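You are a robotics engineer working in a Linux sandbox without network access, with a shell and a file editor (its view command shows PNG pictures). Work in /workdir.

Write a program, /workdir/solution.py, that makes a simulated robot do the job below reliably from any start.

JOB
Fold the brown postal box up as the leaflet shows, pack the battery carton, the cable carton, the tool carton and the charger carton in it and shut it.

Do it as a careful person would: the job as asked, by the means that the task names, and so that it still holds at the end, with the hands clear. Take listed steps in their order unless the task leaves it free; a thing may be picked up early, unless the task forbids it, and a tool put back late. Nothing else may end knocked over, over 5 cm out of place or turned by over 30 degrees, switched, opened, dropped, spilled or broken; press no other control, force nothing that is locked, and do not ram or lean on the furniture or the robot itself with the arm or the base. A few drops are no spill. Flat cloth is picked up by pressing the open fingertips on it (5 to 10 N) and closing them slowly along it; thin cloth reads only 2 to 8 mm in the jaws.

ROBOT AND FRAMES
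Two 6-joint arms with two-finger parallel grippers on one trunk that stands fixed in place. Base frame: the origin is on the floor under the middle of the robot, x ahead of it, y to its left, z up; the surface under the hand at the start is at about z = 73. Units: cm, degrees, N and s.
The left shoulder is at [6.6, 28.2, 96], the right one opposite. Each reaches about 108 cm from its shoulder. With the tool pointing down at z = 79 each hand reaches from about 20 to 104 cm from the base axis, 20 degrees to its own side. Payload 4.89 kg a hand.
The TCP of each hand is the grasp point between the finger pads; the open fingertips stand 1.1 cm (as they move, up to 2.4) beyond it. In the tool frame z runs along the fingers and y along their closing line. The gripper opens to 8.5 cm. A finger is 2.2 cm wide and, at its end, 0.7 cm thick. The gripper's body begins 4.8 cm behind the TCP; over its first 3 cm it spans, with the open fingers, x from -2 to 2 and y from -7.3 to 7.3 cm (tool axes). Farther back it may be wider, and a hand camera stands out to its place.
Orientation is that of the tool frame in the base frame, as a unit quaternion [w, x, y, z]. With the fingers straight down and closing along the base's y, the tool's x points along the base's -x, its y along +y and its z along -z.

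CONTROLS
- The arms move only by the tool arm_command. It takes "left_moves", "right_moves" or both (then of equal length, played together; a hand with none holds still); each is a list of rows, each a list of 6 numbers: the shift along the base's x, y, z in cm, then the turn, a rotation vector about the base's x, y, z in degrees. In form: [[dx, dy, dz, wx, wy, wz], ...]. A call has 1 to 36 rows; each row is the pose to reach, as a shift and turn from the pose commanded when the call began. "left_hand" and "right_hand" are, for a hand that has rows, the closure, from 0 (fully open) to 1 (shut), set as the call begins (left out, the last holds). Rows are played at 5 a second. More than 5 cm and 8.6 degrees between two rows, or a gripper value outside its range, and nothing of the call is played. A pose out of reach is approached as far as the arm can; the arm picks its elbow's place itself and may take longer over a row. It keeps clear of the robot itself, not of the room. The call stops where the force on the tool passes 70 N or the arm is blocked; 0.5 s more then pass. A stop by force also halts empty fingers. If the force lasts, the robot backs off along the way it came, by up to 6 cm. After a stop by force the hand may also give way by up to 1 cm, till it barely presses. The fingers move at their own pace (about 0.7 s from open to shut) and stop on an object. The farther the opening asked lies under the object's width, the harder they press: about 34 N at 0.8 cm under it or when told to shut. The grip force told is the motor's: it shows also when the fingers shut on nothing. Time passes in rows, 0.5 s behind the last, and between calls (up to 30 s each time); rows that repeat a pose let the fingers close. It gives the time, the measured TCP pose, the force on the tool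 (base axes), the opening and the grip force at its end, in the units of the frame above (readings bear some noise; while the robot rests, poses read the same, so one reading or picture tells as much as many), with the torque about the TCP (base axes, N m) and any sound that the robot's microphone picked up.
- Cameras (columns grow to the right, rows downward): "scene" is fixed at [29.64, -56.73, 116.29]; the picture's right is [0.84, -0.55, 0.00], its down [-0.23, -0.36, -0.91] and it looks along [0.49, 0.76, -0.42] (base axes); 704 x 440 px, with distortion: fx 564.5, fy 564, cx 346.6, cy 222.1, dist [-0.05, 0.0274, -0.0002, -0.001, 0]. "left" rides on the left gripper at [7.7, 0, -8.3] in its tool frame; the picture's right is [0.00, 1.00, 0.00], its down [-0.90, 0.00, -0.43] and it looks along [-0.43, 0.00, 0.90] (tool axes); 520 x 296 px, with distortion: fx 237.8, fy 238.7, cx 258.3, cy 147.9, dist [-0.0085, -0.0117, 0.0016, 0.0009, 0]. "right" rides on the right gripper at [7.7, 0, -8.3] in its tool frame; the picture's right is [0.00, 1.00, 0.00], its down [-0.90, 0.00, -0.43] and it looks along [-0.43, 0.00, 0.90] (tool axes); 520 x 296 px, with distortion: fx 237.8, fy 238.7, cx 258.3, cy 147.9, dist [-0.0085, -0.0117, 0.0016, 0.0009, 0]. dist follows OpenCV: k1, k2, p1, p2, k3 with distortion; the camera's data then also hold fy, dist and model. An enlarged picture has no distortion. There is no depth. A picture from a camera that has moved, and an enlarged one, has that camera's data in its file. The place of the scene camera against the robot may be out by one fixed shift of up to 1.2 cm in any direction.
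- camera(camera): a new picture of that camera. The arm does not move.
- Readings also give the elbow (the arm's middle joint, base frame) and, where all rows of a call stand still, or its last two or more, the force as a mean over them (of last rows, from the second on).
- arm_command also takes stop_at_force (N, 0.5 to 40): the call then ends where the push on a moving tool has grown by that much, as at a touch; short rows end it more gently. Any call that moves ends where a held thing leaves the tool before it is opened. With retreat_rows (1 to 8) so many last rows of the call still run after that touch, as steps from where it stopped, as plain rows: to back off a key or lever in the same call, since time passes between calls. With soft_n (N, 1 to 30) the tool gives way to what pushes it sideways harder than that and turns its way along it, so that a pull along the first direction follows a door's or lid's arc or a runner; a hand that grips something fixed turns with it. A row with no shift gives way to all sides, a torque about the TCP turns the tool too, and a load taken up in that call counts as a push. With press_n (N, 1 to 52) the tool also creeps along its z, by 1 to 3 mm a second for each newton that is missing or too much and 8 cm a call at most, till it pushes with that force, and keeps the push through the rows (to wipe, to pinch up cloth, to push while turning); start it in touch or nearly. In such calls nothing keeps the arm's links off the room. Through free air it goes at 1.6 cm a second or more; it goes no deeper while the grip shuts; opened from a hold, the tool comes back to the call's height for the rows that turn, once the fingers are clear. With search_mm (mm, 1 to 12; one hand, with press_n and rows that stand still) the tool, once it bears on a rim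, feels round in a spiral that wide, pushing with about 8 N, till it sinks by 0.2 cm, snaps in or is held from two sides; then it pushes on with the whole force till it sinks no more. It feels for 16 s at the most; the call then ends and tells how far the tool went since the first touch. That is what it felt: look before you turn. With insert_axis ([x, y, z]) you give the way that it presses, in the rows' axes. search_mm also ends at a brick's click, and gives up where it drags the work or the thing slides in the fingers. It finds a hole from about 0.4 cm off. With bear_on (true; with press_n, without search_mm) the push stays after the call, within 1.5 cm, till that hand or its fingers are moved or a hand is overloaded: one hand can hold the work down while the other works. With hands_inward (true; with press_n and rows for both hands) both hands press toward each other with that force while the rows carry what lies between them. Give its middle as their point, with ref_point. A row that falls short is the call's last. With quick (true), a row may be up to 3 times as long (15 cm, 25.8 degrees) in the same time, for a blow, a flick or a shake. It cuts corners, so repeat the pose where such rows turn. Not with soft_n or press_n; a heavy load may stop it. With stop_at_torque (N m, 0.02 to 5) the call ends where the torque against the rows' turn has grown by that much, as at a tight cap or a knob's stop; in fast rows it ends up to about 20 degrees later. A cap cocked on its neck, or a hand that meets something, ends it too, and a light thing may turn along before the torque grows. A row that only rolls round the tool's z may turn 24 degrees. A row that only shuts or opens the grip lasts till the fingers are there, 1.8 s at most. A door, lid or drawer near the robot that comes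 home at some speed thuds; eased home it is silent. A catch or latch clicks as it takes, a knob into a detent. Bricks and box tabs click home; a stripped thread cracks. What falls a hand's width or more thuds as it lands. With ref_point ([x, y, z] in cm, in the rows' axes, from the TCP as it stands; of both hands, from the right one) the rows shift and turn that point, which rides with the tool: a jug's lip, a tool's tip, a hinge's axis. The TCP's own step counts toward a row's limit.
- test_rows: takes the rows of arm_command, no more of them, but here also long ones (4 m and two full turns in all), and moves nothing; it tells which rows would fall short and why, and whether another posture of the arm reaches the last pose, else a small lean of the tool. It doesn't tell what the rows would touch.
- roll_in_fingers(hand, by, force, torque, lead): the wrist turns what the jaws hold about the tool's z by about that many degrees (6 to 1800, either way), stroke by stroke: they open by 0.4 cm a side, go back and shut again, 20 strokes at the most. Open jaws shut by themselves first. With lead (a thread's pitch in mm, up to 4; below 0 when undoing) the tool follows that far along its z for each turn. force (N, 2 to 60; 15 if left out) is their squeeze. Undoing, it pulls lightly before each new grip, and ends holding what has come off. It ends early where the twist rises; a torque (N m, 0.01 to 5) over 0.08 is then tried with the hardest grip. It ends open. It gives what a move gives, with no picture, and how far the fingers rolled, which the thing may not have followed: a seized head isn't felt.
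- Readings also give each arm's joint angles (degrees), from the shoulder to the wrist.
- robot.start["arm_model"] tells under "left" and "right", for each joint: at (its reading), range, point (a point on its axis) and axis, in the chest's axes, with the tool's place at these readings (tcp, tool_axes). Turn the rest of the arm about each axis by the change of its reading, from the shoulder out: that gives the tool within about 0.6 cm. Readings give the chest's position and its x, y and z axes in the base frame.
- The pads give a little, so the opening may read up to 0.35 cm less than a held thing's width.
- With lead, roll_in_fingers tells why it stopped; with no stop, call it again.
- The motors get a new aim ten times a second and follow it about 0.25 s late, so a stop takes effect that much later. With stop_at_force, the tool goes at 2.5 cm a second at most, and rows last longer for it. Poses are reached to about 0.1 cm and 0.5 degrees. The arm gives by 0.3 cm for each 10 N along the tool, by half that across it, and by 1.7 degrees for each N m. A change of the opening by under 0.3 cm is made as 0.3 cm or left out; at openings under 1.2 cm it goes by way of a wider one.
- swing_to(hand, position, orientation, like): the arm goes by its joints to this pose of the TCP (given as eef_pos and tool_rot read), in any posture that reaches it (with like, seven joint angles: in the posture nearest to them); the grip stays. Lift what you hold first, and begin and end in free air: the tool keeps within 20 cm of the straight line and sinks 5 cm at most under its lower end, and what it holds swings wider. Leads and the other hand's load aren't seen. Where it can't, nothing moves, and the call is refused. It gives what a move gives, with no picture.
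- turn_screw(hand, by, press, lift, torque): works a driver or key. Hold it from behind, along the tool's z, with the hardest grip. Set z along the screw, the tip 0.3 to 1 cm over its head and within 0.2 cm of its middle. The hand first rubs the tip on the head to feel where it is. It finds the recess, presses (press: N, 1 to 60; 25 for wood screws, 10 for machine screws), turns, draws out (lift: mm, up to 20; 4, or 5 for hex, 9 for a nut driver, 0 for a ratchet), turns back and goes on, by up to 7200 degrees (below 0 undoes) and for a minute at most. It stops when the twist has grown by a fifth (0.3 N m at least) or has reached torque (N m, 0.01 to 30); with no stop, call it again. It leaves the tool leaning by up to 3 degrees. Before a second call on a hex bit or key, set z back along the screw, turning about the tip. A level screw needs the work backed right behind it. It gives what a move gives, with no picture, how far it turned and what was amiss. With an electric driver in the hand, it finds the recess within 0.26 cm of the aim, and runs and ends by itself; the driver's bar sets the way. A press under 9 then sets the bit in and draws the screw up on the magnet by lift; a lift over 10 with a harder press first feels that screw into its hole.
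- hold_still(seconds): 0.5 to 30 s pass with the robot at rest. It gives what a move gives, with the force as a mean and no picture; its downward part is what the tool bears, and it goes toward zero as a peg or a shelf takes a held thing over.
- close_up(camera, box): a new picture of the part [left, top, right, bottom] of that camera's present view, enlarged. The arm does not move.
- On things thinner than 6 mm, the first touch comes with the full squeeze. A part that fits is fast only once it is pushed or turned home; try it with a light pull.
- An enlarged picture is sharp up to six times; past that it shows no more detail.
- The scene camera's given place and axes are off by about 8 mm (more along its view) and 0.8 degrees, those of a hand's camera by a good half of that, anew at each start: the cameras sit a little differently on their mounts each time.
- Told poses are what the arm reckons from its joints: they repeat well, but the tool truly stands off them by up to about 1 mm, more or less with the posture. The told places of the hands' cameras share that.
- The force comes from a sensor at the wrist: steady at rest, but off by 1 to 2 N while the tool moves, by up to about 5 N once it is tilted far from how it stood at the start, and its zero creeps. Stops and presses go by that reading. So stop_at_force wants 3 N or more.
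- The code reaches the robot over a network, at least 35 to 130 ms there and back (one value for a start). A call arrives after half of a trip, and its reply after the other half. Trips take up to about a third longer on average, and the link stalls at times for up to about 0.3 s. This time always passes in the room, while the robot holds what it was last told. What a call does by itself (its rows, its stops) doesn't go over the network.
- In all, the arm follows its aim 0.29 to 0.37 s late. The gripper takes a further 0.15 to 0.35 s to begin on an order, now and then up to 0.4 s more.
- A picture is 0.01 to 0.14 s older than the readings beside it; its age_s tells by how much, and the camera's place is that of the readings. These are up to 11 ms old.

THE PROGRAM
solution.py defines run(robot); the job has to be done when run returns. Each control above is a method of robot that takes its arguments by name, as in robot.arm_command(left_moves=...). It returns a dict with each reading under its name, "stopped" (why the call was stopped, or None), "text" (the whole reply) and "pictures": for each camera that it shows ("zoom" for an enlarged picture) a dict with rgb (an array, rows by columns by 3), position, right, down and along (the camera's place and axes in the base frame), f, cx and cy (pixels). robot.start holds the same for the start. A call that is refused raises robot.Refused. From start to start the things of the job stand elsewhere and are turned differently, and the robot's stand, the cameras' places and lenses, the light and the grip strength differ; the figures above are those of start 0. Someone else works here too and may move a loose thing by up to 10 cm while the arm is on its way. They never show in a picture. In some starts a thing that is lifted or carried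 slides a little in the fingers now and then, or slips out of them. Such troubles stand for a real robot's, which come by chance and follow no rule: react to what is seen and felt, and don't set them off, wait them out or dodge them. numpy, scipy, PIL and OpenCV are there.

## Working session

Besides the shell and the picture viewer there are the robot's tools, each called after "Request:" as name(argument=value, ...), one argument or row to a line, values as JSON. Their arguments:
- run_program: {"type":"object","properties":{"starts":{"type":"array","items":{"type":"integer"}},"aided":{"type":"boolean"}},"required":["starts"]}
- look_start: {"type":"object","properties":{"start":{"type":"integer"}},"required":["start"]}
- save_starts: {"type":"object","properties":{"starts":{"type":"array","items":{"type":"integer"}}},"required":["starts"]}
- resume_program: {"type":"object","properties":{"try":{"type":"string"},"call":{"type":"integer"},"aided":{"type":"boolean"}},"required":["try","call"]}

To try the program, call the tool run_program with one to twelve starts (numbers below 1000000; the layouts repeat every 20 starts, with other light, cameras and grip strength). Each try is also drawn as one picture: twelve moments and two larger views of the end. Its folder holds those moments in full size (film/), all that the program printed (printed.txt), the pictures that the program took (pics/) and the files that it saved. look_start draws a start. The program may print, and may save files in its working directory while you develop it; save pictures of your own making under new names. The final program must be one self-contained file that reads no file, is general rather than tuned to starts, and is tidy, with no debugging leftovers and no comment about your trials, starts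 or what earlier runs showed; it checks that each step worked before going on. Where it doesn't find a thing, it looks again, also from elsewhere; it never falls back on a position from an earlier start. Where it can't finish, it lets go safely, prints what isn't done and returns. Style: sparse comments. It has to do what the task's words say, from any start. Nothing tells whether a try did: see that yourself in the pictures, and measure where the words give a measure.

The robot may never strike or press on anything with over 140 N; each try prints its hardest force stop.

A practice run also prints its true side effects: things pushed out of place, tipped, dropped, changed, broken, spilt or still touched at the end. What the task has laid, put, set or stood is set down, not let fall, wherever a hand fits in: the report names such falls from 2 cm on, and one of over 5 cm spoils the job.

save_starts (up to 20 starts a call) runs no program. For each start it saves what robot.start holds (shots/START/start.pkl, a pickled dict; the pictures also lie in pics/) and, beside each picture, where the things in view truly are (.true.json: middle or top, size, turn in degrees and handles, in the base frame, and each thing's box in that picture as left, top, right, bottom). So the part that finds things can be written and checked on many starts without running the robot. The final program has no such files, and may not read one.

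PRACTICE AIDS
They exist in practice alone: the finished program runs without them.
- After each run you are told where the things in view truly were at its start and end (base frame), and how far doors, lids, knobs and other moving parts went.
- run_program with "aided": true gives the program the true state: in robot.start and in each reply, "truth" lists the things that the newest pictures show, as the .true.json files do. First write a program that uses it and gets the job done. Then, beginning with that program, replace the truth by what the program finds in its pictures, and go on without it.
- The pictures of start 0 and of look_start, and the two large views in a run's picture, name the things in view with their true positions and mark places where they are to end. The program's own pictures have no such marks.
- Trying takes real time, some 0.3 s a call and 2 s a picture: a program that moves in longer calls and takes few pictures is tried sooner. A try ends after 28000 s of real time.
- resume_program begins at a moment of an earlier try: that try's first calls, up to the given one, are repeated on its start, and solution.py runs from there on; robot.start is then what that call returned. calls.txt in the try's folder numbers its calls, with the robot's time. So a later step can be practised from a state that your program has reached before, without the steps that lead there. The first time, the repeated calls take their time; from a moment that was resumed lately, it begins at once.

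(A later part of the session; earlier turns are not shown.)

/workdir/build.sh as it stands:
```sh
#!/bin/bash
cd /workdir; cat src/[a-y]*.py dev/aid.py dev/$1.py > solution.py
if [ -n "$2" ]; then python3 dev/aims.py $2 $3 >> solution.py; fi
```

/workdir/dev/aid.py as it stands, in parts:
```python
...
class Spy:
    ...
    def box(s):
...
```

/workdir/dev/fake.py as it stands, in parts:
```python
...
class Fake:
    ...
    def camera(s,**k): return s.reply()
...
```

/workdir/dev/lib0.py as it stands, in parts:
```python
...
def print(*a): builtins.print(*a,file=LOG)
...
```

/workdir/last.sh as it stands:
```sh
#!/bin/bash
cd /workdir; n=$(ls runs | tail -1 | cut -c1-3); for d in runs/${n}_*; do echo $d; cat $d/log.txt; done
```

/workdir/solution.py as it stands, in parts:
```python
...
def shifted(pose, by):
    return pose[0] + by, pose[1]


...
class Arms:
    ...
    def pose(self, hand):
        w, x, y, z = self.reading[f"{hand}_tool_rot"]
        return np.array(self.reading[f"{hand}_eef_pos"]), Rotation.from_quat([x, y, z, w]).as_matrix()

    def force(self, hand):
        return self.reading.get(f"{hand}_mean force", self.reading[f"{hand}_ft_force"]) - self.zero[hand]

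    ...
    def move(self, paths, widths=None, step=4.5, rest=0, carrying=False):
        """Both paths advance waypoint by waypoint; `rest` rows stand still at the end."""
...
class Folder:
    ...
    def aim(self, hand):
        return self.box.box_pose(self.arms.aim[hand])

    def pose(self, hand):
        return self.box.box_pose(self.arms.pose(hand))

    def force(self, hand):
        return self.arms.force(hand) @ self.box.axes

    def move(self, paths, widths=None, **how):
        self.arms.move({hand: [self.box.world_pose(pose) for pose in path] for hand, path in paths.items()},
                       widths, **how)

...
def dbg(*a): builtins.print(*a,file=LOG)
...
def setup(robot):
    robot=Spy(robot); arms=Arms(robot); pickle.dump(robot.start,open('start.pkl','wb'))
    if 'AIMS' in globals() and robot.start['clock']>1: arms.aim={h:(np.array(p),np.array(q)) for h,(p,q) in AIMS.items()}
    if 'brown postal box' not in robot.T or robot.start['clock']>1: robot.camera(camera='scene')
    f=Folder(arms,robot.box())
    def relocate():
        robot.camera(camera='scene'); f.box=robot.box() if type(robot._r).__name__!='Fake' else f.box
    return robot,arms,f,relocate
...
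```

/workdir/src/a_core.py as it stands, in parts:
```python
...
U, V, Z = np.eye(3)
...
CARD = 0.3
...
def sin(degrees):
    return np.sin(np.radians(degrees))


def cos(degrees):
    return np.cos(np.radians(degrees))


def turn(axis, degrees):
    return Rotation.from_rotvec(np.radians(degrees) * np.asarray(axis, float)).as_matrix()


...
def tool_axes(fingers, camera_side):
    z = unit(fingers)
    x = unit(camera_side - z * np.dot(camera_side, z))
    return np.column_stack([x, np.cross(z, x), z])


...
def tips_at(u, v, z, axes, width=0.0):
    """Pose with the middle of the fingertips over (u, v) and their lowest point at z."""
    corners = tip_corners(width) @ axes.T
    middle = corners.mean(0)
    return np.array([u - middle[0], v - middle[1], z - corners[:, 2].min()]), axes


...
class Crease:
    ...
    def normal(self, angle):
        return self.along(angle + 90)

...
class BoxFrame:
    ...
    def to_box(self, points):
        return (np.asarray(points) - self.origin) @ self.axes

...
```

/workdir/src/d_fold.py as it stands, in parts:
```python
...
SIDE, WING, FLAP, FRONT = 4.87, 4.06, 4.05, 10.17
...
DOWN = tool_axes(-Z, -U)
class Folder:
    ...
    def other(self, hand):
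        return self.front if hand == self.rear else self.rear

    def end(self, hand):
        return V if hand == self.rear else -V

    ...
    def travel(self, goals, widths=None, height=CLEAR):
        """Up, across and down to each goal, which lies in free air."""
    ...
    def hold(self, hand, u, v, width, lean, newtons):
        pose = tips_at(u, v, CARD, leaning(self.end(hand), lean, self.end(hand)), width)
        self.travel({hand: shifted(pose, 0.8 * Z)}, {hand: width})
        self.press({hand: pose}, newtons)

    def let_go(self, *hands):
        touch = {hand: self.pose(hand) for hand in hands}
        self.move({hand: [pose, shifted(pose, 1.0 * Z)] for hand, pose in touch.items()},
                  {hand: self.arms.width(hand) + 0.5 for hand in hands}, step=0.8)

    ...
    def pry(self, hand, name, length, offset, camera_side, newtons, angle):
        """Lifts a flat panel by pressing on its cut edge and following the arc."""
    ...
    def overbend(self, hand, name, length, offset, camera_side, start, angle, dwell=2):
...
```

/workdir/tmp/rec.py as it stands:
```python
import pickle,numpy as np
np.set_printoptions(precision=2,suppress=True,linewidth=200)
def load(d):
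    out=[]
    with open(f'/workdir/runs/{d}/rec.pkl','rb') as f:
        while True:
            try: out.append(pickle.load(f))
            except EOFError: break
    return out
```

```bash
cd /workdir && cat runs/022_start5/log.txt; ls runs/022_start5 runs/022_start5/film runs/022_start5/pics; cat runs/022_start5/printed.txt | head -50; python3 -c "
import json
t=json.load(open('shots/5/pics/000_scene.true.json'))
for x in (t['things'] if isinstance(t,dict) else t): print(x)
" | cut -c1-700; ls pics
```

```text
#5 t=354 hold: [51.0 -6.1 6] tilt1 Ls=89 LBe=90 RBe=89 F=89 T=88 I=91 B=-1 Lw=93 Rw=94 Fl=99 L(0 0 0|0.0) R(0 0 36|5.2)
#7 t=358 edge: [51.0 -6.1 6] T=89 I=90 B=0 Fl=106 L(-2 14 3|0.0) R(1 -2 35|5.2)
#8 t=365 pried 0.36: [51.0 -6.1 6] B=17 Lid=24 Fl=100 L(0 2 0|0.0) R(0 -4 35|5.2)
#9 t=368 rest False: [51.0 -6.1 6] T=90 I=89 B=-1 Lid=5 Fl=99 L(-0 1 1|0.0) R(1 0 36|5.2)
#10 t=372 back up: [51.0 -6.4 6] B=74 Lid=23 L(0 3 1|0.0) R(1 -3 35|5.2)
#11 t=379 lid 22: [51.0 -6.4 6] RBe=90 B=90 Lid=21 L(0 2 1|0.0) R(1 -3 35|5.2)
#12 t=380 lid 35: [51.0 -6.4 6] Lid=33 L(1 2 1|0.0) R(0 -3 35|5.2)
#13 t=381 lid 45: [51.0 -6.4 6] Lid=43 L(1 2 2|0.0) R(0 -3 35|5.2)
#14 t=382 lid 55: [51.0 -6.4 6] Lid=53 L(-0 2 1|0.0) R(0 -3 35|5.2)
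#16 t=386 out: [51.0 -6.5 6]  L(1 2 2|0.0) R(1 -0 0|5.8)
#17 t=387 lid 65: [51.1 -6.8 6] Lid=63 L(1 2 2|0.0) R(1 0 -0|5.8)
#18 t=388 lid 72: [51.2 -6.9 6] Lid=70 L(0 2 1|0.0) R(1 -0 -0|5.8)
#19 t=390 lid 78: [51.2 -7.0 6] Lid=76 L(-0 2 2|0.0) R(1 0 0|5.8)
#20 t=392 lid 84: [51.2 -7.0 6] Lid=83 L(1 2 2|0.0) R(1 -0 0|5.8)
#21 t=393 lid 90: [51.2 -7.0 6] Lid=89 L(0 2 1|0.0) R(1 0 -0|5.8)
#22 t=399 press: [51.2 -7.0 6] Lid=91 L(0 2 1|0.0) R(1 -0 -0|5.8)
#23 t=400 up: [51.2 -7.0 6] Lid=84 Fl=98 L(1 1 -0|0.0) R(1 0 -0|5.8)
#25 t=403 free: [51.2 -7.0 6] Rs=89 LBe=89 RBe=88 B=50 Lid=54 Rw=93 L(0 1 0|0.0) R(1 -0 -0|5.8)
runs/022_start5:
calls.txt
film
film.png
log.txt
pics
printed.txt
rec.pkl
solution.py
start.pkl

runs/022_start5/film:
00_321s.png
01_339s.png
02_339s.png
03_347s.png
04_347s.png
05_354s.png
06_354s.png
07_379s.png
08_379s.png
09_399s.png
10_399s.png
11_403s.png

runs/022_start5/pics:
178_scene.json
178_scene.png
182_scene.json
182_scene.png
204_left.json
204_left.png
{'name': 'brown postal box', 'centre': [52.5, -5.9, 73.1], 'size': [17.3, 16.3, 0.3], 'yaw': 14.0, 'tilt': 0, 'foot_top_z': [73.0, 73.3], 'box': [320, 213, 430, 267]}
{'name': 'battery carton', 'centre': [46.2, 33.7, 73.8], 'size': [4.8, 7.4, 1.7], 'yaw': -73.0, 'tilt': 0, 'foot_top_z': [73.0, 74.7], 'box': [225, 342, 292, 388]}
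{'name': 'brown postal box inside', 'top': [52.4, -5.8, 73.3], 'size': [14.6, 12.6], 'yaw': 14.0}
{'name': 'cable carton', 'centre': [61.8, 33.8, 74.0], 'size': [4.2, 6.6, 2.0], 'yaw': -98.0, 'tilt': 0, 'foot_top_z': [73.0, 75.0], 'box': [158, 301, 208, 343]}
{'name': 'tool carton', 'centre': [44.3, -39.8, 73.9], 'size': [3.4, 8.4, 1.8], 'yaw': 53.0, 'tilt': 0, 'foot_top_z': [73.0, 74.8], 'box': [467, 177, 498, 199]}
{'name': 'charger carton', 'centre': [66.3, -28.3, 74.2], 'size': [4.4, 5.4, 2.4], 'yaw': -122.0, 'tilt': 0, 'foot_top_z': [73.0, 75.4], 'box': [366, 171, 392, 190]}
{'name': 'brown postal box inner wall', 'centre': [56.3, -21.6, 73.1], 'handles': [[56.7, -23.2, 73.1]], 'moves': 'turns', 'axis': [-0.97, -0.24, 0.0], 'pivot': [55.8, -19.3, 73.1], 'now': 0.0, 'shut_open': [90.0, 0.0], 'box': [362, 194, 438, 215]}
{'name': 'brown postal box wall top', 'centre': [55.7, -19.0, 73.1], 'moves': 'turns', 'axis': [-0.97, -0.24, 0.0], 'pivot': [55.6, -18.6, 73.1], 'now': -0.0, 'shut_open': [90.0, 0.0], 'box': [361, 203, 435, 215]}
{'name': 'brown postal box front wall', 'centre': [55.0, -16.2, 73.1], 'moves': 'turns', 'axis': [-0.97, -0.24, 0.0], 'pivot': [54.4, -13.8, 73.1], 'now': -0.0, 'shut_open': [90.0, 0.0], 'box': [352, 204, 436, 226]}
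{'name': 'brown postal box right lid wing', 'centre': [57.2, 16.9, 73.1], 'handles': [[58.4, 18.4, 73.1]], 'moves': 'turns', 'axis': [0.24, -0.97, 0.0], 'pivot': [55.5, 16.2, 73.1], 'now': 0.0, 'shut_open': [90.0, 0.0], 'box': [255, 262, 310, 308]}
{'name': 'brown postal box right front ear', 'centre': [65.8, -13.7, 73.1], 'handles': [[66.0, -16.0, 73.1]], 'moves': 'turns', 'axis': [-0.97, -0.24, 0.0], 'pivot': [65.2, -10.8, 73.1], 'now': -0.0, 'shut_open': [90.0, 0.0], 'box': [331, 199, 359, 213]}
{'name': 'brown postal box left front ear', 'centre': [44.3, -19.0, 73.1], 'handles': [[45.8, -21.0, 73.1]], 'moves': 'turns', 'axis': [-0.97, -0.24, 0.0], 'pivot': [43.5, -16.2, 73.1], 'now': -0.0, 'shut_open': [90.0, 0.0], 'box': [431, 215, 456, 230]}
{'name': 'brown postal box lid flap', 'centre': [45.2, 23.6, 73.1], 'handles': [[44.9, 24.8, 73.1]], 'moves': 'turns', 'axis': [0.97, 0.24, 0.0], 'pivot': [45.7, 21.6, 73.1], 'now': 0.0, 'shut_open': [90.0, 0.0], 'box': [267, 310, 366, 351]}
{'name': 'brown postal box right back ear', 'centre': [60.7, 7.0, 73.1], 'handles': [[59.8, 8.9, 73.1]], 'moves': 'turns', 'axis': [0.97, 0.24, 0.0], 'pivot': [61.5, 4.3, 73.1], 'now': 0.0, 'shut_open': [90.0, 0.0], 'box': [290, 243, 320, 262]}
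{'name': 'brown postal box lid', 'centre': [47.5, 14.2, 73.1], 'moves': 'turns', 'axis': [0.97, 0.24, 0.0], 'pivot': [49.4, 6.8, 73.1], 'now': 0.0, 'shut_open': [90.0, 0.0], 'box': [269, 262, 399, 336]}
{'name': 'postal box leaflet', 'centre': [78.4, 1.0, 86.3], 'size': [42.0, 19.3, 26.5], 'yaw': -90.0, 'tilt': 0, 'foot_top_z': [73.0, 99.5], 'box': [132, 72, 351, 275]}
```

View /workdir/runs/022_start5/film.png

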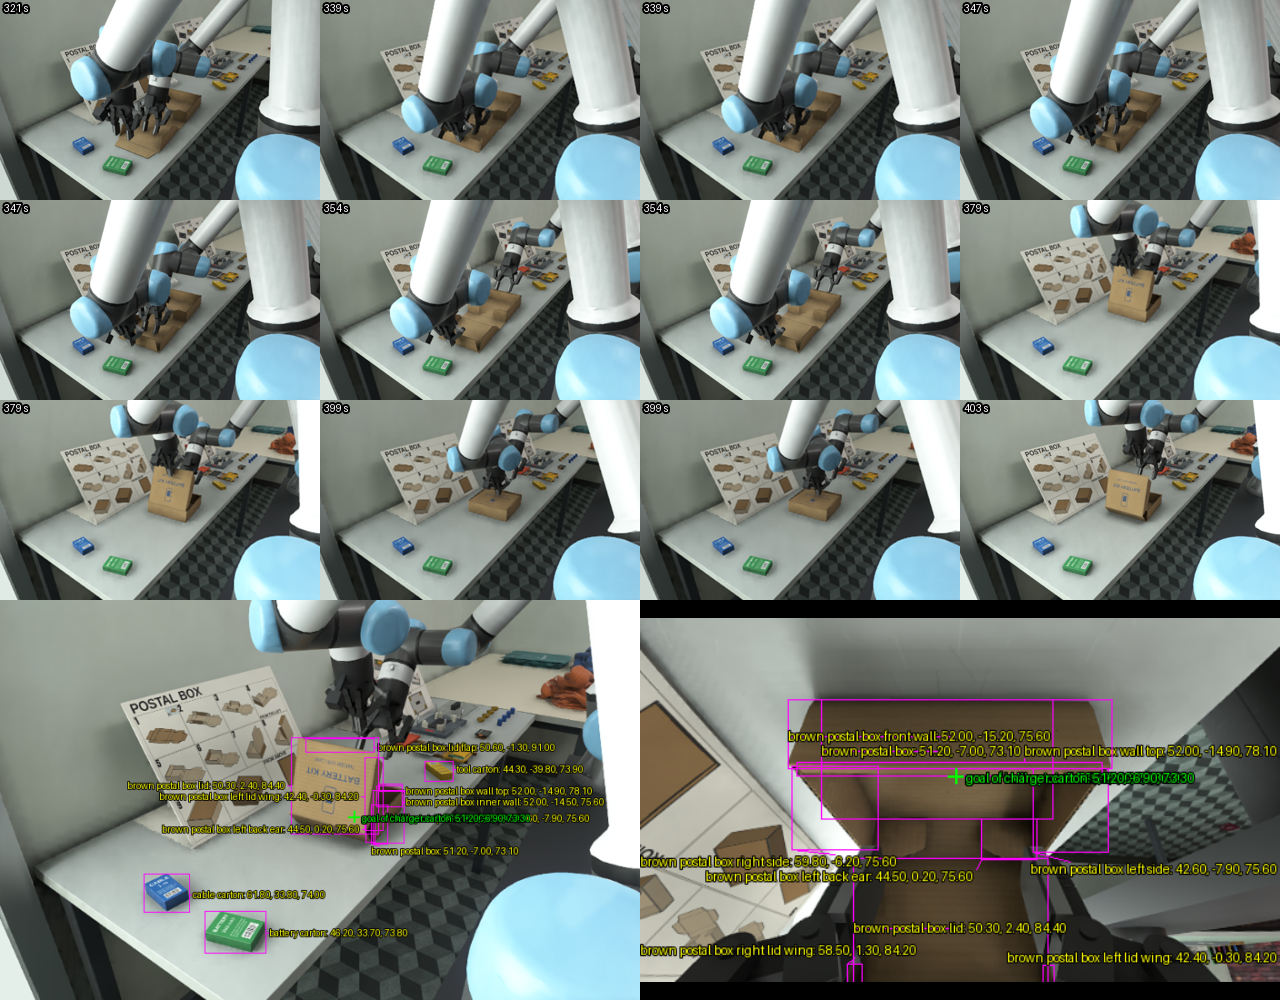

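```bash
cd /workdir && ls tmp runs/002_start2/pics runs/003_start2/pics; python3 -c "
import json
t=json.load(open('shots/5/pics/000_scene.true.json'))
print(type(t))
if isinstance(t,dict):
  print({k:v for k,v in t.items() if k!='things'})
"; tail -5 runs/022_start5/calls.txt | cut -c1-300
```

```text
runs/002_start2/pics:
000_left.json
000_left.png
000_right.json
000_right.png
000_scene.json
000_scene.png
003_right.json
003_right.png
004_zoom.json
004_zoom.png
005_zoom.json
005_zoom.png
006_zoom.json
006_zoom.png
007_zoom.json
007_zoom.png
008_zoom.json
008_zoom.png
009_zoom.json
009_zoom.png
010_zoom.json
010_zoom.png
013_right.json
013_right.png
014_zoom.json
014_zoom.png
015_zoom.json
015_zoom.png
016_zoom.json
016_zoom.png

runs/003_start2/pics:
000_left.json
000_left.png
000_right.json
000_right.png
000_scene.json
000_scene.png
003_right.json
003_right.png
004_zoom.json
004_zoom.png
005_zoom.json
005_zoom.png
006_zoom.json
006_zoom.png
007_zoom.json
007_zoom.png
009_zoom.json
009_zoom.png
010_zoom.json
010_zoom.png
011_zoom.json
011_zoom.png
012_zoom.json
012_zoom.png
015_right.json
015_right.png
018_right.json
018_right.png
020_right.json
020_right.png
023_right.json
023_right.png
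025_right.json
025_right.png
028_right.json
028_right.png
036_zoom.json
036_zoom.png
038_zoom.json
038_zoom.png
041_zoom.json
041_zoom.png
045_zoom.json
045_zoom.png
047_zoom.json
047_zoom.png
049_zoom.json
049_zoom.png
052_zoom.json
052_zoom.png
053_right.json
053_right.png

tmp:
a.png
all0a.png
all0b.png
all1a.png
all1b.png
b.png
fit.py
g.py
geo.py
leaf.png
log.txt
rec.pkl
rec.py
start.pkl
top.py
<class 'dict'>
{'time_s': 0.0}
155 392.8 s arm_command
156 398.8 s arm_command
157 400.3 s arm_command
158 402.9 s arm_command
159 403.0 s camera
```

View /workdir/tmp/leaf.png

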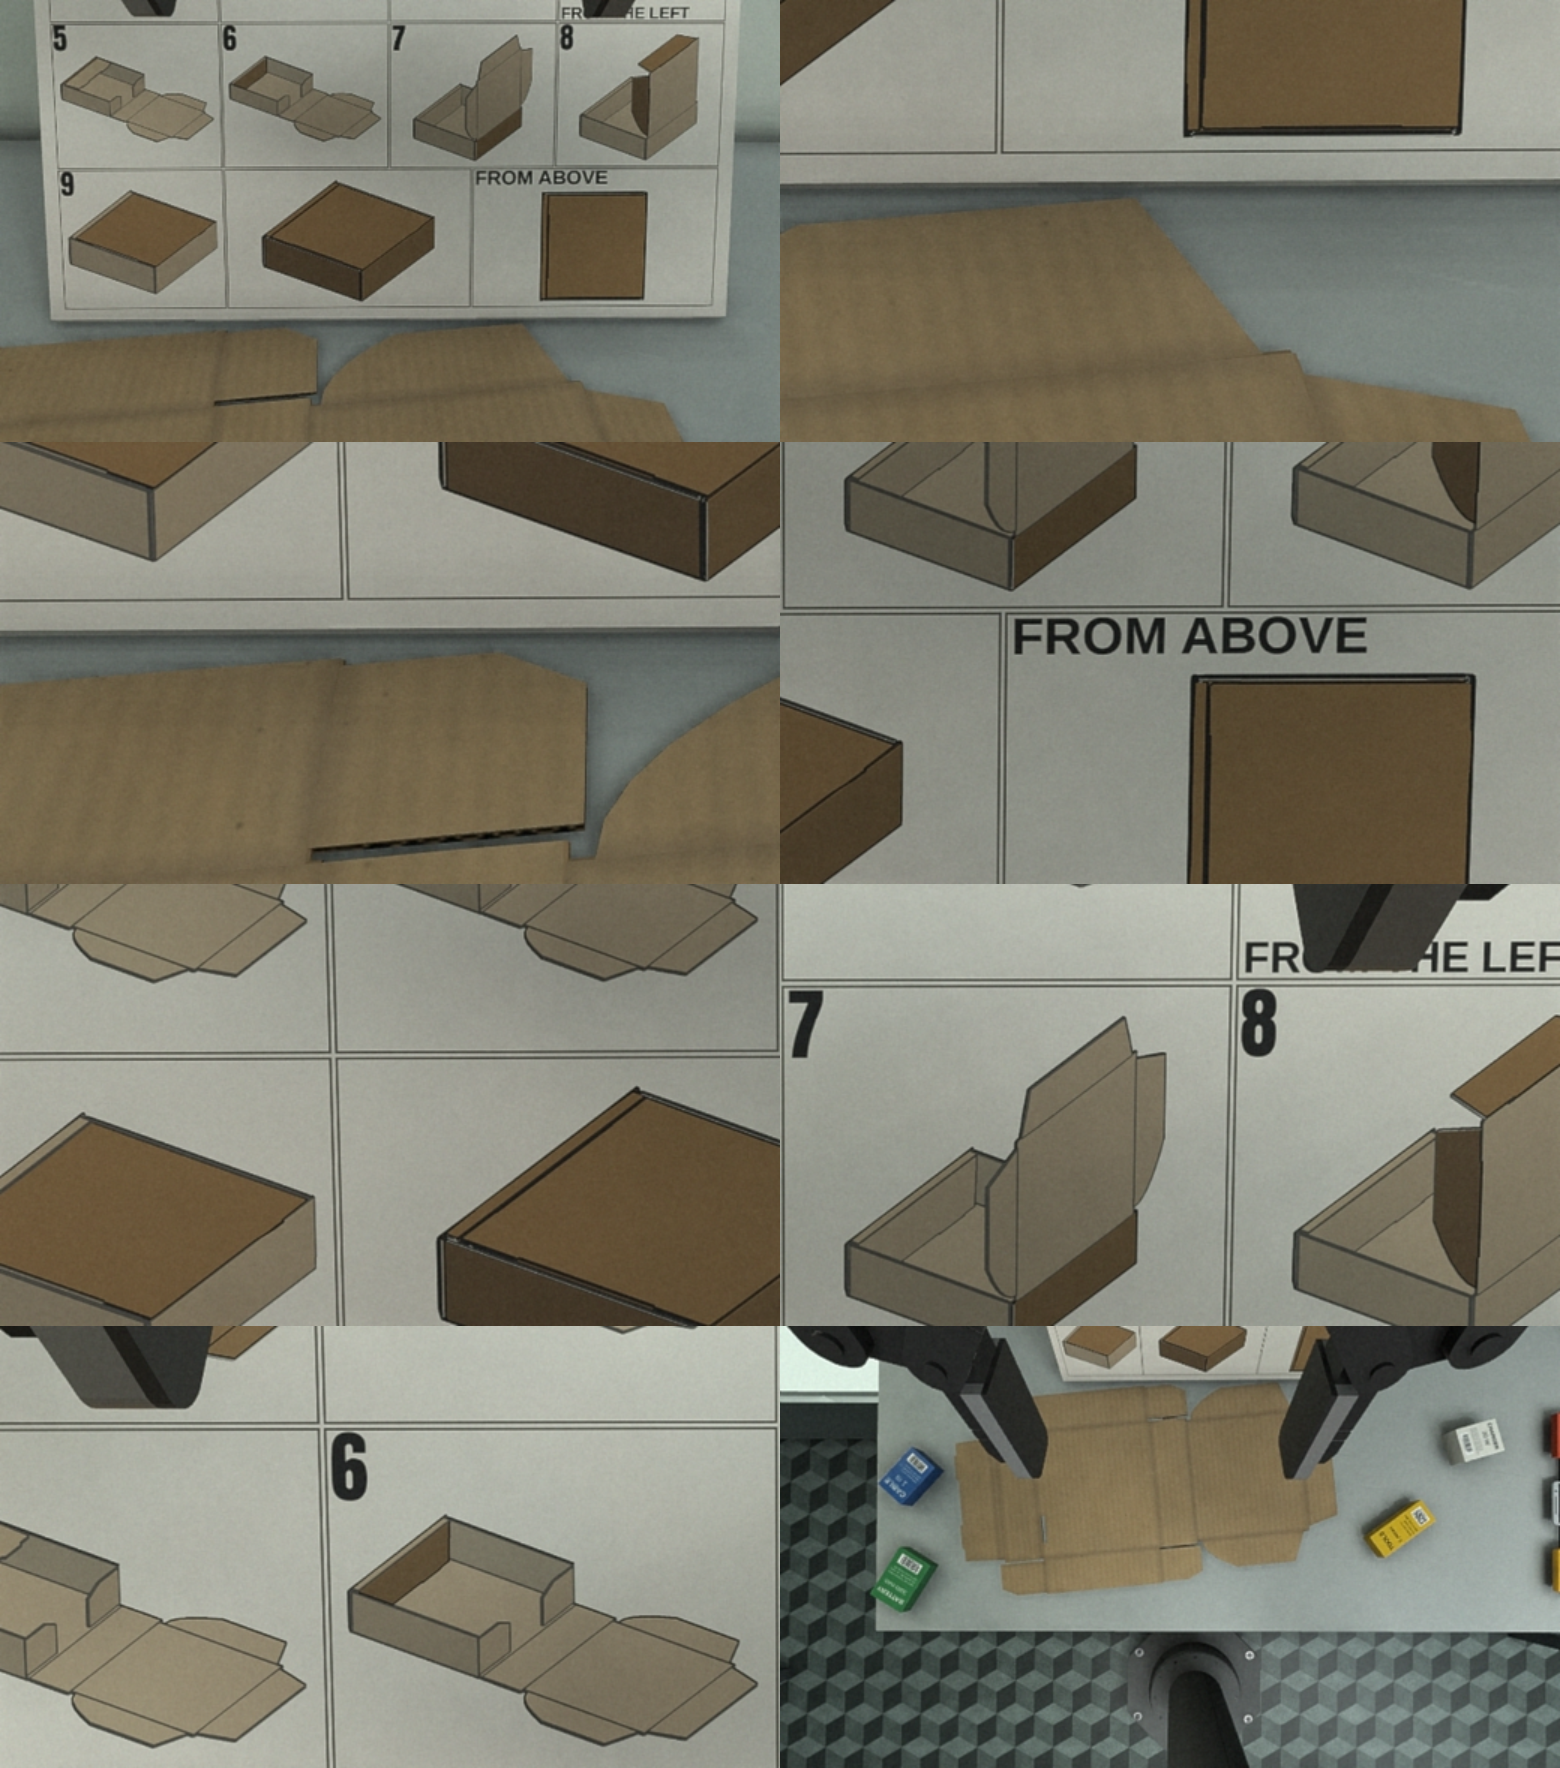

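```bash
cd /workdir && cat runs/018_start5/log.txt | tail -8; head -8 runs/019_start5/log.txt; cat dev/aims.py; cat > dev/t10.py <<'E'
def main(robot):
    robot,arms,f,relocate=setup(robot); h=f.rear; g=f.front
    f.log('start'); dbg(f.aim(h),f.aim(g))
    for i in range(4):
        f.move({h:[shifted(f.aim(h),-.35*Z)]},step=.8,rest=3); f.log('press')
        if f.force(h)[2]>22: break
    f.move({h:[f.aim(h)]},rest=25); f.log('wait'); dbg(f.pose(h))
    f.move({h:[shifted(f.pose(h),1.5*Z)]},step=.5); f.log('up')
    f.move({h:[shifted(f.aim(h),12*Z)]},step=1.5); f.log('free')
E
./build.sh t10 022_start5 156 && tail -c 600 solution.py
```

```text
#2 t=227 low ff=4: [51.0 -6.1 6] Ls=90 Rs=90 LFe=90 RFe=90 LBe=90 RBe=89 F=90 T=98 I=59 L(-1 4 38|3.7) R(-1 1 8|2.6)
#3 t=229 pinch ff=22: [51.0 -6.1 6] F=89 T=89 I=74 L(-1 4 39|3.7) R(-1 3 9|2.2)
#4 t=231 rock ff=29: [51.0 -6.1 6] T=72 I=102 L(-1 4 39|3.7) R(5 0 -6|1.4)
#5 t=233 back ff=24: [51.0 -6.1 6] Ls=88 Rs=88 F=90 T=70 I=110 L(-1 4 38|3.7) R(2 -11 6|0.9)
#6 t=234 open ff=0: [51.0 -6.1 6] T=76 I=103 L(-1 4 38|3.7) R(0 -0 0|3.0)
#9 t=236 end: [51.0 -6.1 6] Ls=89 Rs=89 T=77 I=102 L(-1 4 38|3.7) R(0 -0 -0|3.0)
#4 t=242 seat: [51.0 -6.1 6] Ls=89 Rs=89 LFe=90 RFe=90 LBe=90 RBe=89 F=90 T=86 I=94 L(-0 4 38|3.7) R(0 -1 19|0.0) #3 heard: click, click
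#5 t=247 seat: [51.0 -6.1 6] T=88 I=91 L(-1 3 38|3.7) R(-0 -0 19|0.0)
#6 t=249 free: [51.0 -6.1 6] F=89 L(-1 4 39|3.7) R(0 0 -0|0.6)
#11 t=259 hold: [51.0 -6.1 6]  L(2 -0 48|3.8) R(0 0 0|0.6)
#13 t=265 edge: [51.0 -6.1 6]  L(8 -0 45|3.8) R(-14 -2 5|0.0)
#14 t=266 edge: [51.0 -6.1 6]  L(8 -0 44|3.8) R(-20 -4 6|0.0)
#15 t=268 pried 0.69: [51.0 -6.1 6] Lw=50 L(8 -0 44|3.8) R(-12 -2 6|0.0)
#16 t=270 rest True: [51.0 -6.1 6] Lw=22 L(-3 -1 49|3.7) R(1 -0 1|0.0)
"""prints AIMS=... for resuming try argv[1] at call argv[2]"""
import sys,os,re; sys.path.insert(0,'/workdir/tmp')
from rec import *
from scipy.spatial.transform import Rotation as Rot
d,call=sys.argv[1],int(sys.argv[2])
R=load(d); total=len([l for l in open(f'/workdir/runs/{d}/calls.txt') if l[0].isdigit()]); first=total-len(R)
src=open(f'/workdir/runs/{d}/solution.py').read(); m=re.search(r'^AIMS=(\{.*\})$',src,re.M)
if first:
    A={h:(np.array(p),np.array(q)) for h,(p,q) in eval(m.group(1)).items()}
else:
    st=pickle.load(open(f"/workdir/shots/{int(d.split('start')[1])}/start.pkl",'rb')) if not os.path.exists(f'/workdir/runs/{d}/start.pkl') else pickle.load(open(f'/workdir/runs/{d}/start.pkl','rb'))
    A={h:(np.array(st[h+'_eef_pos']),Rot.from_quat(np.roll(st[h+'_tool_rot'],-1)).as_matrix()) for h in ('left','right')}
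for n,name,kw,r in R[:call-first]:
    for h in A:
        if name=='arm_command' and h+'_moves' in kw:
            x=np.array(kw[h+'_moves'][-1]); A[h]=(A[h][0]+x[:3],Rot.from_rotvec(np.radians(x[3:])).as_matrix()@A[h][1])
        if name=='arm_command' and (r['stopped'] or np.linalg.norm(r[h+'_ft_force'])<2.5 and np.linalg.norm(r[h+'_eef_pos']-A[h][0])>.3): A[h]=(np.array(r[h+'_eef_pos']),Rot.from_quat(np.roll(r[h+'_tool_rot'],-1)).as_matrix())
print('AIMS='+repr({h:(p.tolist(),q.tolist()) for h,(p,q) in A.items()}))
:[shifted(f.aim(h),12*Z)]},step=1.5); f.log('free')
AIMS={'left': ([51.313767146466525, -9.367662852428456, 80.53306132273703], [[-0.09409010732418423, 0.9949745038426733, 0.03424599840491544], [0.9349701991310805, 0.10012860082426986, -0.3403013224096572], [-0.34202014332566866, -2.384636718893984e-17, -0.9396926207859081]]), 'right': ([51.88347212072073, -17.33434813383334, 85.51213513699952], [[0.08511495522659634, -0.9953681996362941, -0.044694424144146705], [-0.8140831524635123, -0.09533630789625498, 0.5728696267666675], [-0.574477210402506, -0.012374794928113646, -0.8184270273999035]])}
```

Request:
resume_program(
  try="022_start5",
  call=156,
  aided=true,
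)

```text
start 5: the program ran to its end; ended at 416 s after 8 calls; force stops 0; side effects: none; picture: runs/023_start5/film.png
truly, at the start (base frame, cm): brown postal box middle [52.5, -5.9, 73.1], turned 14.0 degrees; battery carton middle [46.2, 33.7, 73.8], turned -73.0 degrees; brown postal box inside top [52.4, -5.8, 73.3], turned 14.0 degrees; cable carton middle [61.8, 33.8, 74.0], turned -98.0 degrees; tool carton middle [44.3, -39.8, 73.9], turned 53.0 degrees; charger carton middle [66.3, -28.3, 74.2], turned -122.0 degrees; brown postal box inner wall middle [56.3, -21.6, 73.1], turned to 0.0 degrees (shut 90.0, open 0.0); brown postal box wall top middle [55.7, -19.0, 73.1], turned to -0.0 degrees (shut 90.0, open 0.0); brown postal box front wall middle [55.0, -16.2, 73.1], turned to -0.0 degrees (shut 90.0, open 0.0); brown postal box right lid wing middle [57.2, 16.9, 73.1], turned to 0.0 degrees (shut 90.0, open 0.0); brown postal box right front ear middle [65.8, -13.7, 73.1], turned to -0.0 degrees (shut 90.0, open 0.0); brown postal box left front ear middle [44.3, -19.0, 73.1], turned to -0.0 degrees (shut 90.0, open 0.0); brown postal box lid flap middle [45.2, 23.6, 73.1], turned to 0.0 degrees (shut 90.0, open 0.0); brown postal box right back ear middle [60.7, 7.0, 73.1], turned to 0.0 degrees (shut 90.0, open 0.0); brown postal box lid middle [47.5, 14.2, 73.1], turned to 0.0 degrees (shut 90.0, open 0.0); postal box leaflet middle [78.4, 1.0, 86.3], turned -90.0 degrees
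truly, at the end (base frame, cm): brown postal box middle [51.3, -7.1, 73.1], turned 6.0 degrees; battery carton middle [46.2, 33.7, 73.8], turned -73.0 degrees; brown postal box inside top [51.2, -6.9, 73.3], turned 6.0 degrees; cable carton middle [61.8, 33.8, 74.0], turned -98.0 degrees; tool carton middle [44.3, -39.8, 73.9], turned 53.0 degrees; brown postal box wall top middle [52.0, -14.9, 78.1], turned to 90.2 degrees (shut 90.0, open 0.0); brown postal box lid flap middle [50.7, -2.0, 90.8], turned to 98.6 degrees (shut 90.0, open 0.0); brown postal box front wall middle [52.1, -15.2, 75.6], turned to 89.4 degrees (shut 90.0, open 0.0); brown postal box inner wall middle [52.0, -14.5, 75.6], turned to 89.0 degrees (shut 90.0, open 0.0); brown postal box lid middle [50.3, 2.0, 84.3], turned to 55.7 degrees (shut 90.0, open 0.0); brown postal box left lid wing middle [42.5, -0.7, 84.1], turned to 93.0 degrees (shut 90.0, open 0.0); brown postal box right lid wing middle [58.6, 0.9, 84.1], turned to 93.4 degrees (shut 90.0, open 0.0); brown postal box left side middle [42.6, -7.9, 75.6], turned to 89.5 degrees (shut 90.0, open 0.0); brown postal box right side middle [59.9, -6.2, 75.6], turned to 89.5 degrees (shut 90.0, open 0.0); brown postal box left back ear middle [44.6, 0.2, 75.6], turned to 88.7 degrees (shut 90.0, open 0.0); brown postal box right back ear middle [56.4, 1.4, 75.6], turned to 88.3 degrees (shut 90.0, open 0.0)
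truly, parts that move: brown postal box inner wall turns from 90 (shut) to 0 (open) degrees: 0 at the start, 0 to 91 on the way, 89 at the end; brown postal box wall top turns from 90 (shut) to 0 (open) degrees: -0 at the start, -0 to 90.2 on the way, 90.2 at the end; brown postal box front wall turns from 90 (shut) to 0 (open) degrees: -0 at the start, -0 to 90.6 on the way, 89.4 at the end; brown postal box right lid wing turns from 90 (shut) to 0 (open) degrees: 0 at the start, 0 to 93.6 on the way, 93.4 at the end; brown postal box right front ear turns from 90 (shut) to 0 (open) degrees: -0 at the start, -0 to -0 on the way, -0 at the end; brown postal box left front ear turns from 90 (shut) to 0 (open) degrees: -0 at the start, -0 to -0 on the way, -0 at the end; brown postal box lid flap turns from 90 (shut) to 0 (open) degrees: 0 at the start, 0 to 106 on the way, 98.6 at the end; brown postal box right back ear turns from 90 (shut) to 0 (open) degrees: 0 at the start, 0 to 88.3 on the way, 88.3 at the end
```

```bash
cd /workdir && ./last.sh
```

```text
runs/023_start5
#1 t=399 start: [51.2 -7.0 6] Ls=89 Rs=89 LBe=90 F=89 T=90 I=89 B=90 Lid=91 Lw=93 Rw=94 Fl=99 L(0 2 1|0.0) R(1 -0 -0|5.8)
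(array([-0.11, -2.38,  7.53]), array([[ 0.  ,  1.  , -0.  ],
       [ 0.94, -0.  , -0.34],
       [-0.34, -0.  , -0.94]])) (array([ -0.36, -10.36,  12.51]), array([[ 0.  , -1.  ,  0.01],
       [-0.82,  0.01,  0.57],
       [-0.57, -0.01, -0.82]]))
#2 t=400 press: [51.2 -7.0 6] Ls=90 Rs=90 Lid=92 Fl=98 L(-0 2 5|0.0) R(1 -0 -0|5.8)
#3 t=402 press: [51.2 -7.0 6] Fl=99 L(-2 2 12|0.0) R(1 -0 -0|5.8)
#4 t=404 press: [51.2 -7.0 6]  L(-3 3 19|0.0) R(1 -0 -0|5.8)
#5 t=405 press: [51.2 -7.0 6] B=91 L(-5 4 26|0.0) R(1 -0 -0|5.8)
#6 t=411 wait: [51.2 -7.0 6] Fl=101 L(-4 4 25|0.0) R(1 -0 -0|5.8)
(array([-0.02, -2.35,  7.24]), array([[-0.  ,  1.  ,  0.  ],
       [ 0.94,  0.  , -0.34],
       [-0.34,  0.  , -0.94]]))
#7 t=413 up: [51.2 -7.0 6] B=89 Lid=86 Fl=99 L(0 1 0|0.0) R(1 -0 -0|5.8)
#8 t=416 free: [51.2 -7.0 6] B=51 Lid=56 Rw=93 L(0 1 0|0.0) R(1 -0 -0|5.8)
```

```bash
cd /workdir && cat > tmp/layout.py <<'E'
import numpy as np, itertools
from scipy.optimize import minimize
S=[(4.8,7.4,1.7),(4.2,6.6,2.0),(3.4,8.4,1.8),(4.4,5.4,2.4)]
def rect(c,yaw,a,b):
    e=np.array([[np.cos(yaw),np.sin(yaw)],[-np.sin(yaw),np.cos(yaw)]])
    return c+np.array([[1,1],[1,-1],[-1,-1],[-1,1]])*[a/2,b/2]@e,e
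def gap(A,B):
    ax=np.r_[A[1],B[1]]; pa=A[0]@ax.T; pb=B[0]@ax.T
    return np.maximum(pa.min(0)-pb.max(0),pb.min(0)-pa.max(0)).max()
def cons(x):
    P=x[:12].reshape(4,3); out=[]
    R=[rect(p[:2],p[2],s[0],s[1]) for p,s in zip(P,S)]
    for i,(p,s) in enumerate(zip(P,S)):
        out+=list(7.3+.5-abs(R[i][0][:,0]))+list(6.3+.5-abs(R[i][0][:,1]-.2))
        F=rect(p[:2],p[2],s[0]+2*(1.4+.25),2.2); K=rect(p[:2],p[2],s[0]+2*(2.65-(s[2]-1.7)*.3+.25),2.8)[0]
        out+=list(8.5-abs(K[:,0]))+list(K[:,1]+7.3)+list(7.67-K[:,1])
        for j in range(i): out+=[gap(R[i],R[j]),gap(F,R[j])]
    return np.array(out)-x[12]
rng=np.random.default_rng(0); res=[]
import time; t=time.time()
while time.time()-t<150:
    q=rng.permutation(4); x=np.r_[np.c_[np.array([[3,3],[3,-3],[-3,3],[-3,-3]])[q]+rng.normal(0,1.5,(4,2)),rng.integers(0,4,4)*np.pi/4+rng.normal(0,.1,4)].ravel(),-2]
    r=minimize(lambda x:-x[12],x,constraints=dict(type='ineq',fun=cons),method='SLSQP',options=dict(maxiter=60))
    res.append((r.x[12]+cons(r.x).min(),r.x))
res.sort(key=lambda a:-a[0]); print(len(res))
for m,x in res[:10]:
    P=x[:12].reshape(4,3).copy(); P[:,2]=np.degrees(P[:,2])%180; print(round(m,2),np.round(P,1).tolist())
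E
python3 tmp/layout.py
```

```text
1405
0.01 [[3.2, -2.9, 0.2], [-4.0, 2.7, 90.0], [-3.6, -2.7, 90.0], [3.3, 3.9, 6.7]]
0.01 [[3.1, 3.2, 178.2], [-3.9, -2.4, 90.0], [-3.6, 3.1, 90.0], [3.5, -3.3, 2.0]]
0.01 [[-3.2, -2.9, 179.7], [4.5, 2.7, 90.0], [3.6, -2.7, 90.0], [-3.4, 3.9, 169.3]]
0.0 [[3.9, -2.0, 89.7], [-4.5, -2.4, 90.0], [-3.1, 3.1, 55.6], [3.6, 4.3, 0.0]]
0.0 [[3.0, -2.9, 0.3], [-4.5, -2.4, 90.0], [-3.1, 3.1, 55.6], [3.6, 4.3, 0.0]]
0.0 [[3.0, -2.5, 168.8], [-4.5, -2.4, 90.0], [-3.1, 3.1, 55.6], [3.6, 4.3, 179.6]]
0.0 [[3.9, 2.2, 85.5], [-4.5, 2.8, 90.0], [-3.2, -2.7, 124.2], [3.6, -3.8, 2.4]]
0.0 [[-3.5, 2.2, 108.1], [4.5, 2.8, 90.0], [3.2, -2.7, 55.8], [-3.6, -3.8, 177.6]]
0.0 [[-3.8, 2.2, 97.3], [4.5, 2.8, 90.0], [3.2, -2.7, 55.8], [-3.6, -3.8, 177.6]]
0.0 [[-3.1, 2.9, 3.5], [4.5, 2.8, 90.0], [3.2, -2.7, 55.9], [-3.6, -3.9, 180.0]]
```

```bash
cd /workdir && cat > tmp/layout2.py <<'E'
import numpy as np, itertools
from scipy.optimize import milp, LinearConstraint, Bounds
S=[(4.8,7.4,1.7),(4.2,6.6,2.0),(3.4,8.4,1.8),(4.4,5.4,2.4)]
def solve(cl,sw,order):
    # vars: u,v per carton (8), grip offset (4), m, binaries
    rows=[]; nb=[13]
    def ge(d,rhs): rows.append((d,rhs))
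    def either(opts):
        bs=list(range(nb[0],nb[0]+len(opts))); nb[0]+=len(opts)
        for (d,r),b in zip(opts,bs): ge({**d,b:-40},r-40)
        ge({b:1 for b in bs},1)
    H=[];F=[]
    for i,s in enumerate(S):
        a,b=(s[1],s[0]) if sw[i] else s[:2]; c=cl[i]
        h=[0,0]; h[c]=a/2; h[1-c]=b/2; H.append(h); f=[0,0]; f[c]=a/2+1.6; f[1-c]=1.1; F.append(f)
        k=a/2+2.9-(s[2]-1.7)*.35
        ge({2*i:1},-7.3+h[0]); ge({2*i:-1},-7.3+h[0]); ge({2*i+1:1},-6.1+h[1]); ge({2*i+1:-1},-6.9+h[1])
        if c==0: ge({2*i:1,12:-1},-8.5+k); ge({2*i:-1,12:-1},-8.5+k)
        else: ge({2*i+1:1,12:-1},-7.3+k); either([({2*i+1:-1,12:-1},-7.67+k),({2*i:1,8+i:1,12:-1},-1.7)]); either([({2*i+1:-1,12:-1},-7.67+k),({2*i:-1,8+i:-1,12:-1},-1.7)])
    for n,i in enumerate(order):
        for j in order[:n]:
            either([({2*i+a:s,2*j+a:-s,12:-1},H[i][a]+H[j][a]+.3) for a in (0,1) for s in (1,-1)])
            either([({2*i+a:s,2*j+a:-s,12:-1,**({8+i:s} if a!=cl[i] else {})},F[i][a]+H[j][a]+(.3 if a!=cl[i] else 0)) for a in (0,1) for s in (1,-1)])
    n=nb[0]; A=np.zeros((len(rows),n))
    for r,(d,_) in enumerate(rows):
        for k,v in d.items(): A[r,k]=v
    c=np.zeros(n); c[12]=-1
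    r=milp(c,constraints=LinearConstraint(A,[x[1] for x in rows]),integrality=np.arange(n)>12,bounds=Bounds([-9]*8+[-1]*4+[-3]+[0]*(n-13),[9]*8+[1]*4+[3]+[1]*(n-13)))
    return r.x[:13] if r.x is not None else None
res=[]
for cl in itertools.product((0,1),repeat=4):
    for sw in ((0,0,0,0),(0,0,0,1),(0,1,0,0),(0,1,0,1)):
        x=solve(cl,sw,(0,1,2,3))
        if x is not None: res.append((round(x[12],2),cl,sw,np.round(x[:8].reshape(4,2),2).tolist(),np.round(x[8:12],1).tolist()))
for r in sorted(res,reverse=True)[:12]: print(r)
E
python3 tmp/layout2.py
```

```text
(np.float64(0.3), (0, 1, 1, 1), (0, 1, 0, 1), [[0.1, -2.4], [5.2, -0.9], [1.9, 5.2], [-5.1, 2.01]], [-1.0, 1.0, -1.0, -1.0])
(np.float64(0.02), (1, 1, 1, 0), (0, 0, 0, 1), [[3.6, -1.08], [-4.0, 0.72], [-0.28, 4.85], [-3.12, -3.9]], [-1.0, -1.0, 1.0, -1.0])
(np.float64(0.02), (1, 0, 1, 1), (0, 0, 0, 0), [[-2.68, 3.22], [-3.59, -2.8], [3.1, -2.72], [4.6, 2.8]], [1.0, -1.0, -0.7, -1.0])
(np.float64(-0.0), (1, 0, 1, 1), (0, 1, 0, 1), [[-3.6, 0.8], [-2.41, -4.0], [0.5, 5.2], [3.39, -1.95]], [-1.0, -1.0, 1.0, -1.0])
(np.float64(-0.0), (1, 0, 1, 1), (0, 1, 0, 0), [[-3.6, 0.8], [-2.41, -4.0], [0.5, 5.2], [3.89, -2.45]], [1.0, -1.0, 1.0, -1.0])
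(np.float64(-0.02), (0, 1, 0, 0), (0, 1, 0, 1), [[0.42, -2.4], [5.2, -1.23], [-3.96, 1.68], [2.02, 4.55]], [-1.0, 1.0, 1.0, -1.0])
(np.float64(-0.03), (0, 1, 0, 0), (0, 0, 0, 1), [[3.23, 2.27], [-2.73, 4.67], [-3.97, -1.9], [2.0, -3.9]], [-1.0, 1.0, -1.0, -1.0])
(np.float64(-0.09), (1, 0, 1, 0), (0, 0, 0, 0), [[2.79, 4.5], [3.69, -2.8], [-3.1, -2.82], [-3.73, 1.79]], [-1.0, -1.0, 1.0, -1.0])
(np.float64(-0.09), (0, 0, 0, 1), (0, 1, 0, 1), [[-0.29, -2.4], [-2.49, 4.28], [4.02, 1.61], [-5.1, -2.03]], [-1.0, -1.0, 1.0, -1.0])
(np.float64(-0.1), (1, 1, 1, 0), (0, 1, 0, 1), [[3.2, 0.9], [-5.2, -0.3], [-0.8, 5.2], [-0.2, -3.9]], [1.0, -1.0, -1.0, -1.0])
(np.float64(-0.1), (1, 1, 0, 0), (0, 0, 0, 1), [[-3.6, -1.2], [-2.46, 4.8], [4.04, 2.7], [3.25, -3.9]], [1.0, 1.0, -1.0, -1.0])
(np.float64(-0.1), (1, 0, 1, 0), (0, 0, 0, 1), [[3.6, -1.2], [-3.7, 1.8], [2.8, 4.4], [-3.24, -3.9]], [-1.0, -1.0, -1.0, -1.0])
```

```bash
cd /workdir && cat > dev/t11.py <<'E'
PLAN=[('battery',4.8,1.7,(-2.7,3.2),-U,1.0),('cable',4.2,2.0,(-3.6,-2.8),V,0),('tool',3.4,1.8,(3.1,-2.7),-U,0),('charger',4.4,2.4,(4.6,2.8),-U,0)]
def pack(robot,arms,f,relocate):
    for name,w,hgt,(u,v),cam,off in PLAN:
        relocate()
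        t=robot.T.get(name+' carton') or KNOWN[name]; p=f.box.to_box(t['centre']); h=f.rear if p[1]>0 else f.front
        y=turn(Z,t['yaw'])@V@f.box.axes; y=y if y[0]<0 else -y
        A=tool_axes(-Z,y); g=tips_at(*(p-off*y)[:2],hgt-1.15,A,w)
        f.travel({h:shifted(g,3*Z),f.other(h):tips_at(-5,30*f.end(f.other(h))[1],14,DOWN)},{h:w+2.5},12)
        f.move({h:[g]},step=1.5); f.move({h:[g]},{h:w-1}); f.move({h:[shifted(g,3*Z)]},rest=3,carrying=True); f.log(f'{name} weight {f.force(h)}')
        q=tips_at(u+off,v,CARD+hgt-1.15+.05,tool_axes(-Z,cam),w)
        f.travel({h:shifted(q,5.5*Z)},None,10)
        f.move({h:[q]},step=1.2,rest=1); f.log('down')
        f.move({h:[q]},{h:w+.45}); f.log('open'); f.move({h:[shifted(q,7*Z)]},step=2); f.log('out')
        robot.camera(camera=h); t=robot.T[name+' carton']; dbg(f.box.to_box(t['centre']),t['yaw'])
KNOWN=dict(charger=dict(centre=[66.3,-28.3,74.2],yaw=-122),tool=dict(centre=[44.3,-39.8,73.9],yaw=53),battery=dict(centre=[46.2,33.7,73.8],yaw=-73),cable=dict(centre=[61.8,33.8,74],yaw=-98))
def main(robot):
    robot,arms,f,relocate=setup(robot)
    f.let_go(f.rear)
    pack(robot,arms,f,relocate); relocate()
    h=f.front
    f.hold(f.rear,0,25,3.5,35,45); f.log('hold')
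    for n in ('near wing','far wing'):
        ok=f.pry(h,n,WING,24*V,-U,19,55); f.log(f'rest {ok}')
        f.overbend(h,n,WING,21*V,-U,21,102,2); f.log('rest')
    f.let_go(f.rear); f.travel({f.rear:tips_at(0,35,6,tool_axes(-Z,V))})
    f.hold(h,0,21,3.5,20,45); relocate(); f.log('hold')
    ok=f.pry(f.rear,'flap',FLAP,0*U,V,20,55); f.log(f'rest {ok}')
    f.overbend(f.rear,'flap',FLAP,0*U,V,21,162,25); f.log('rest')
E
./build.sh t11 019_start5 99 && sed -n 95,101p runs/019_start5/calls.txt
```

```text
95 239.0 s arm_command
96 240.5 s arm_command
97 241.7 s arm_command
98 246.7 s arm_command
99 248.7 s arm_command
100 250.7 s arm_command
101 253.0 s arm_command
```

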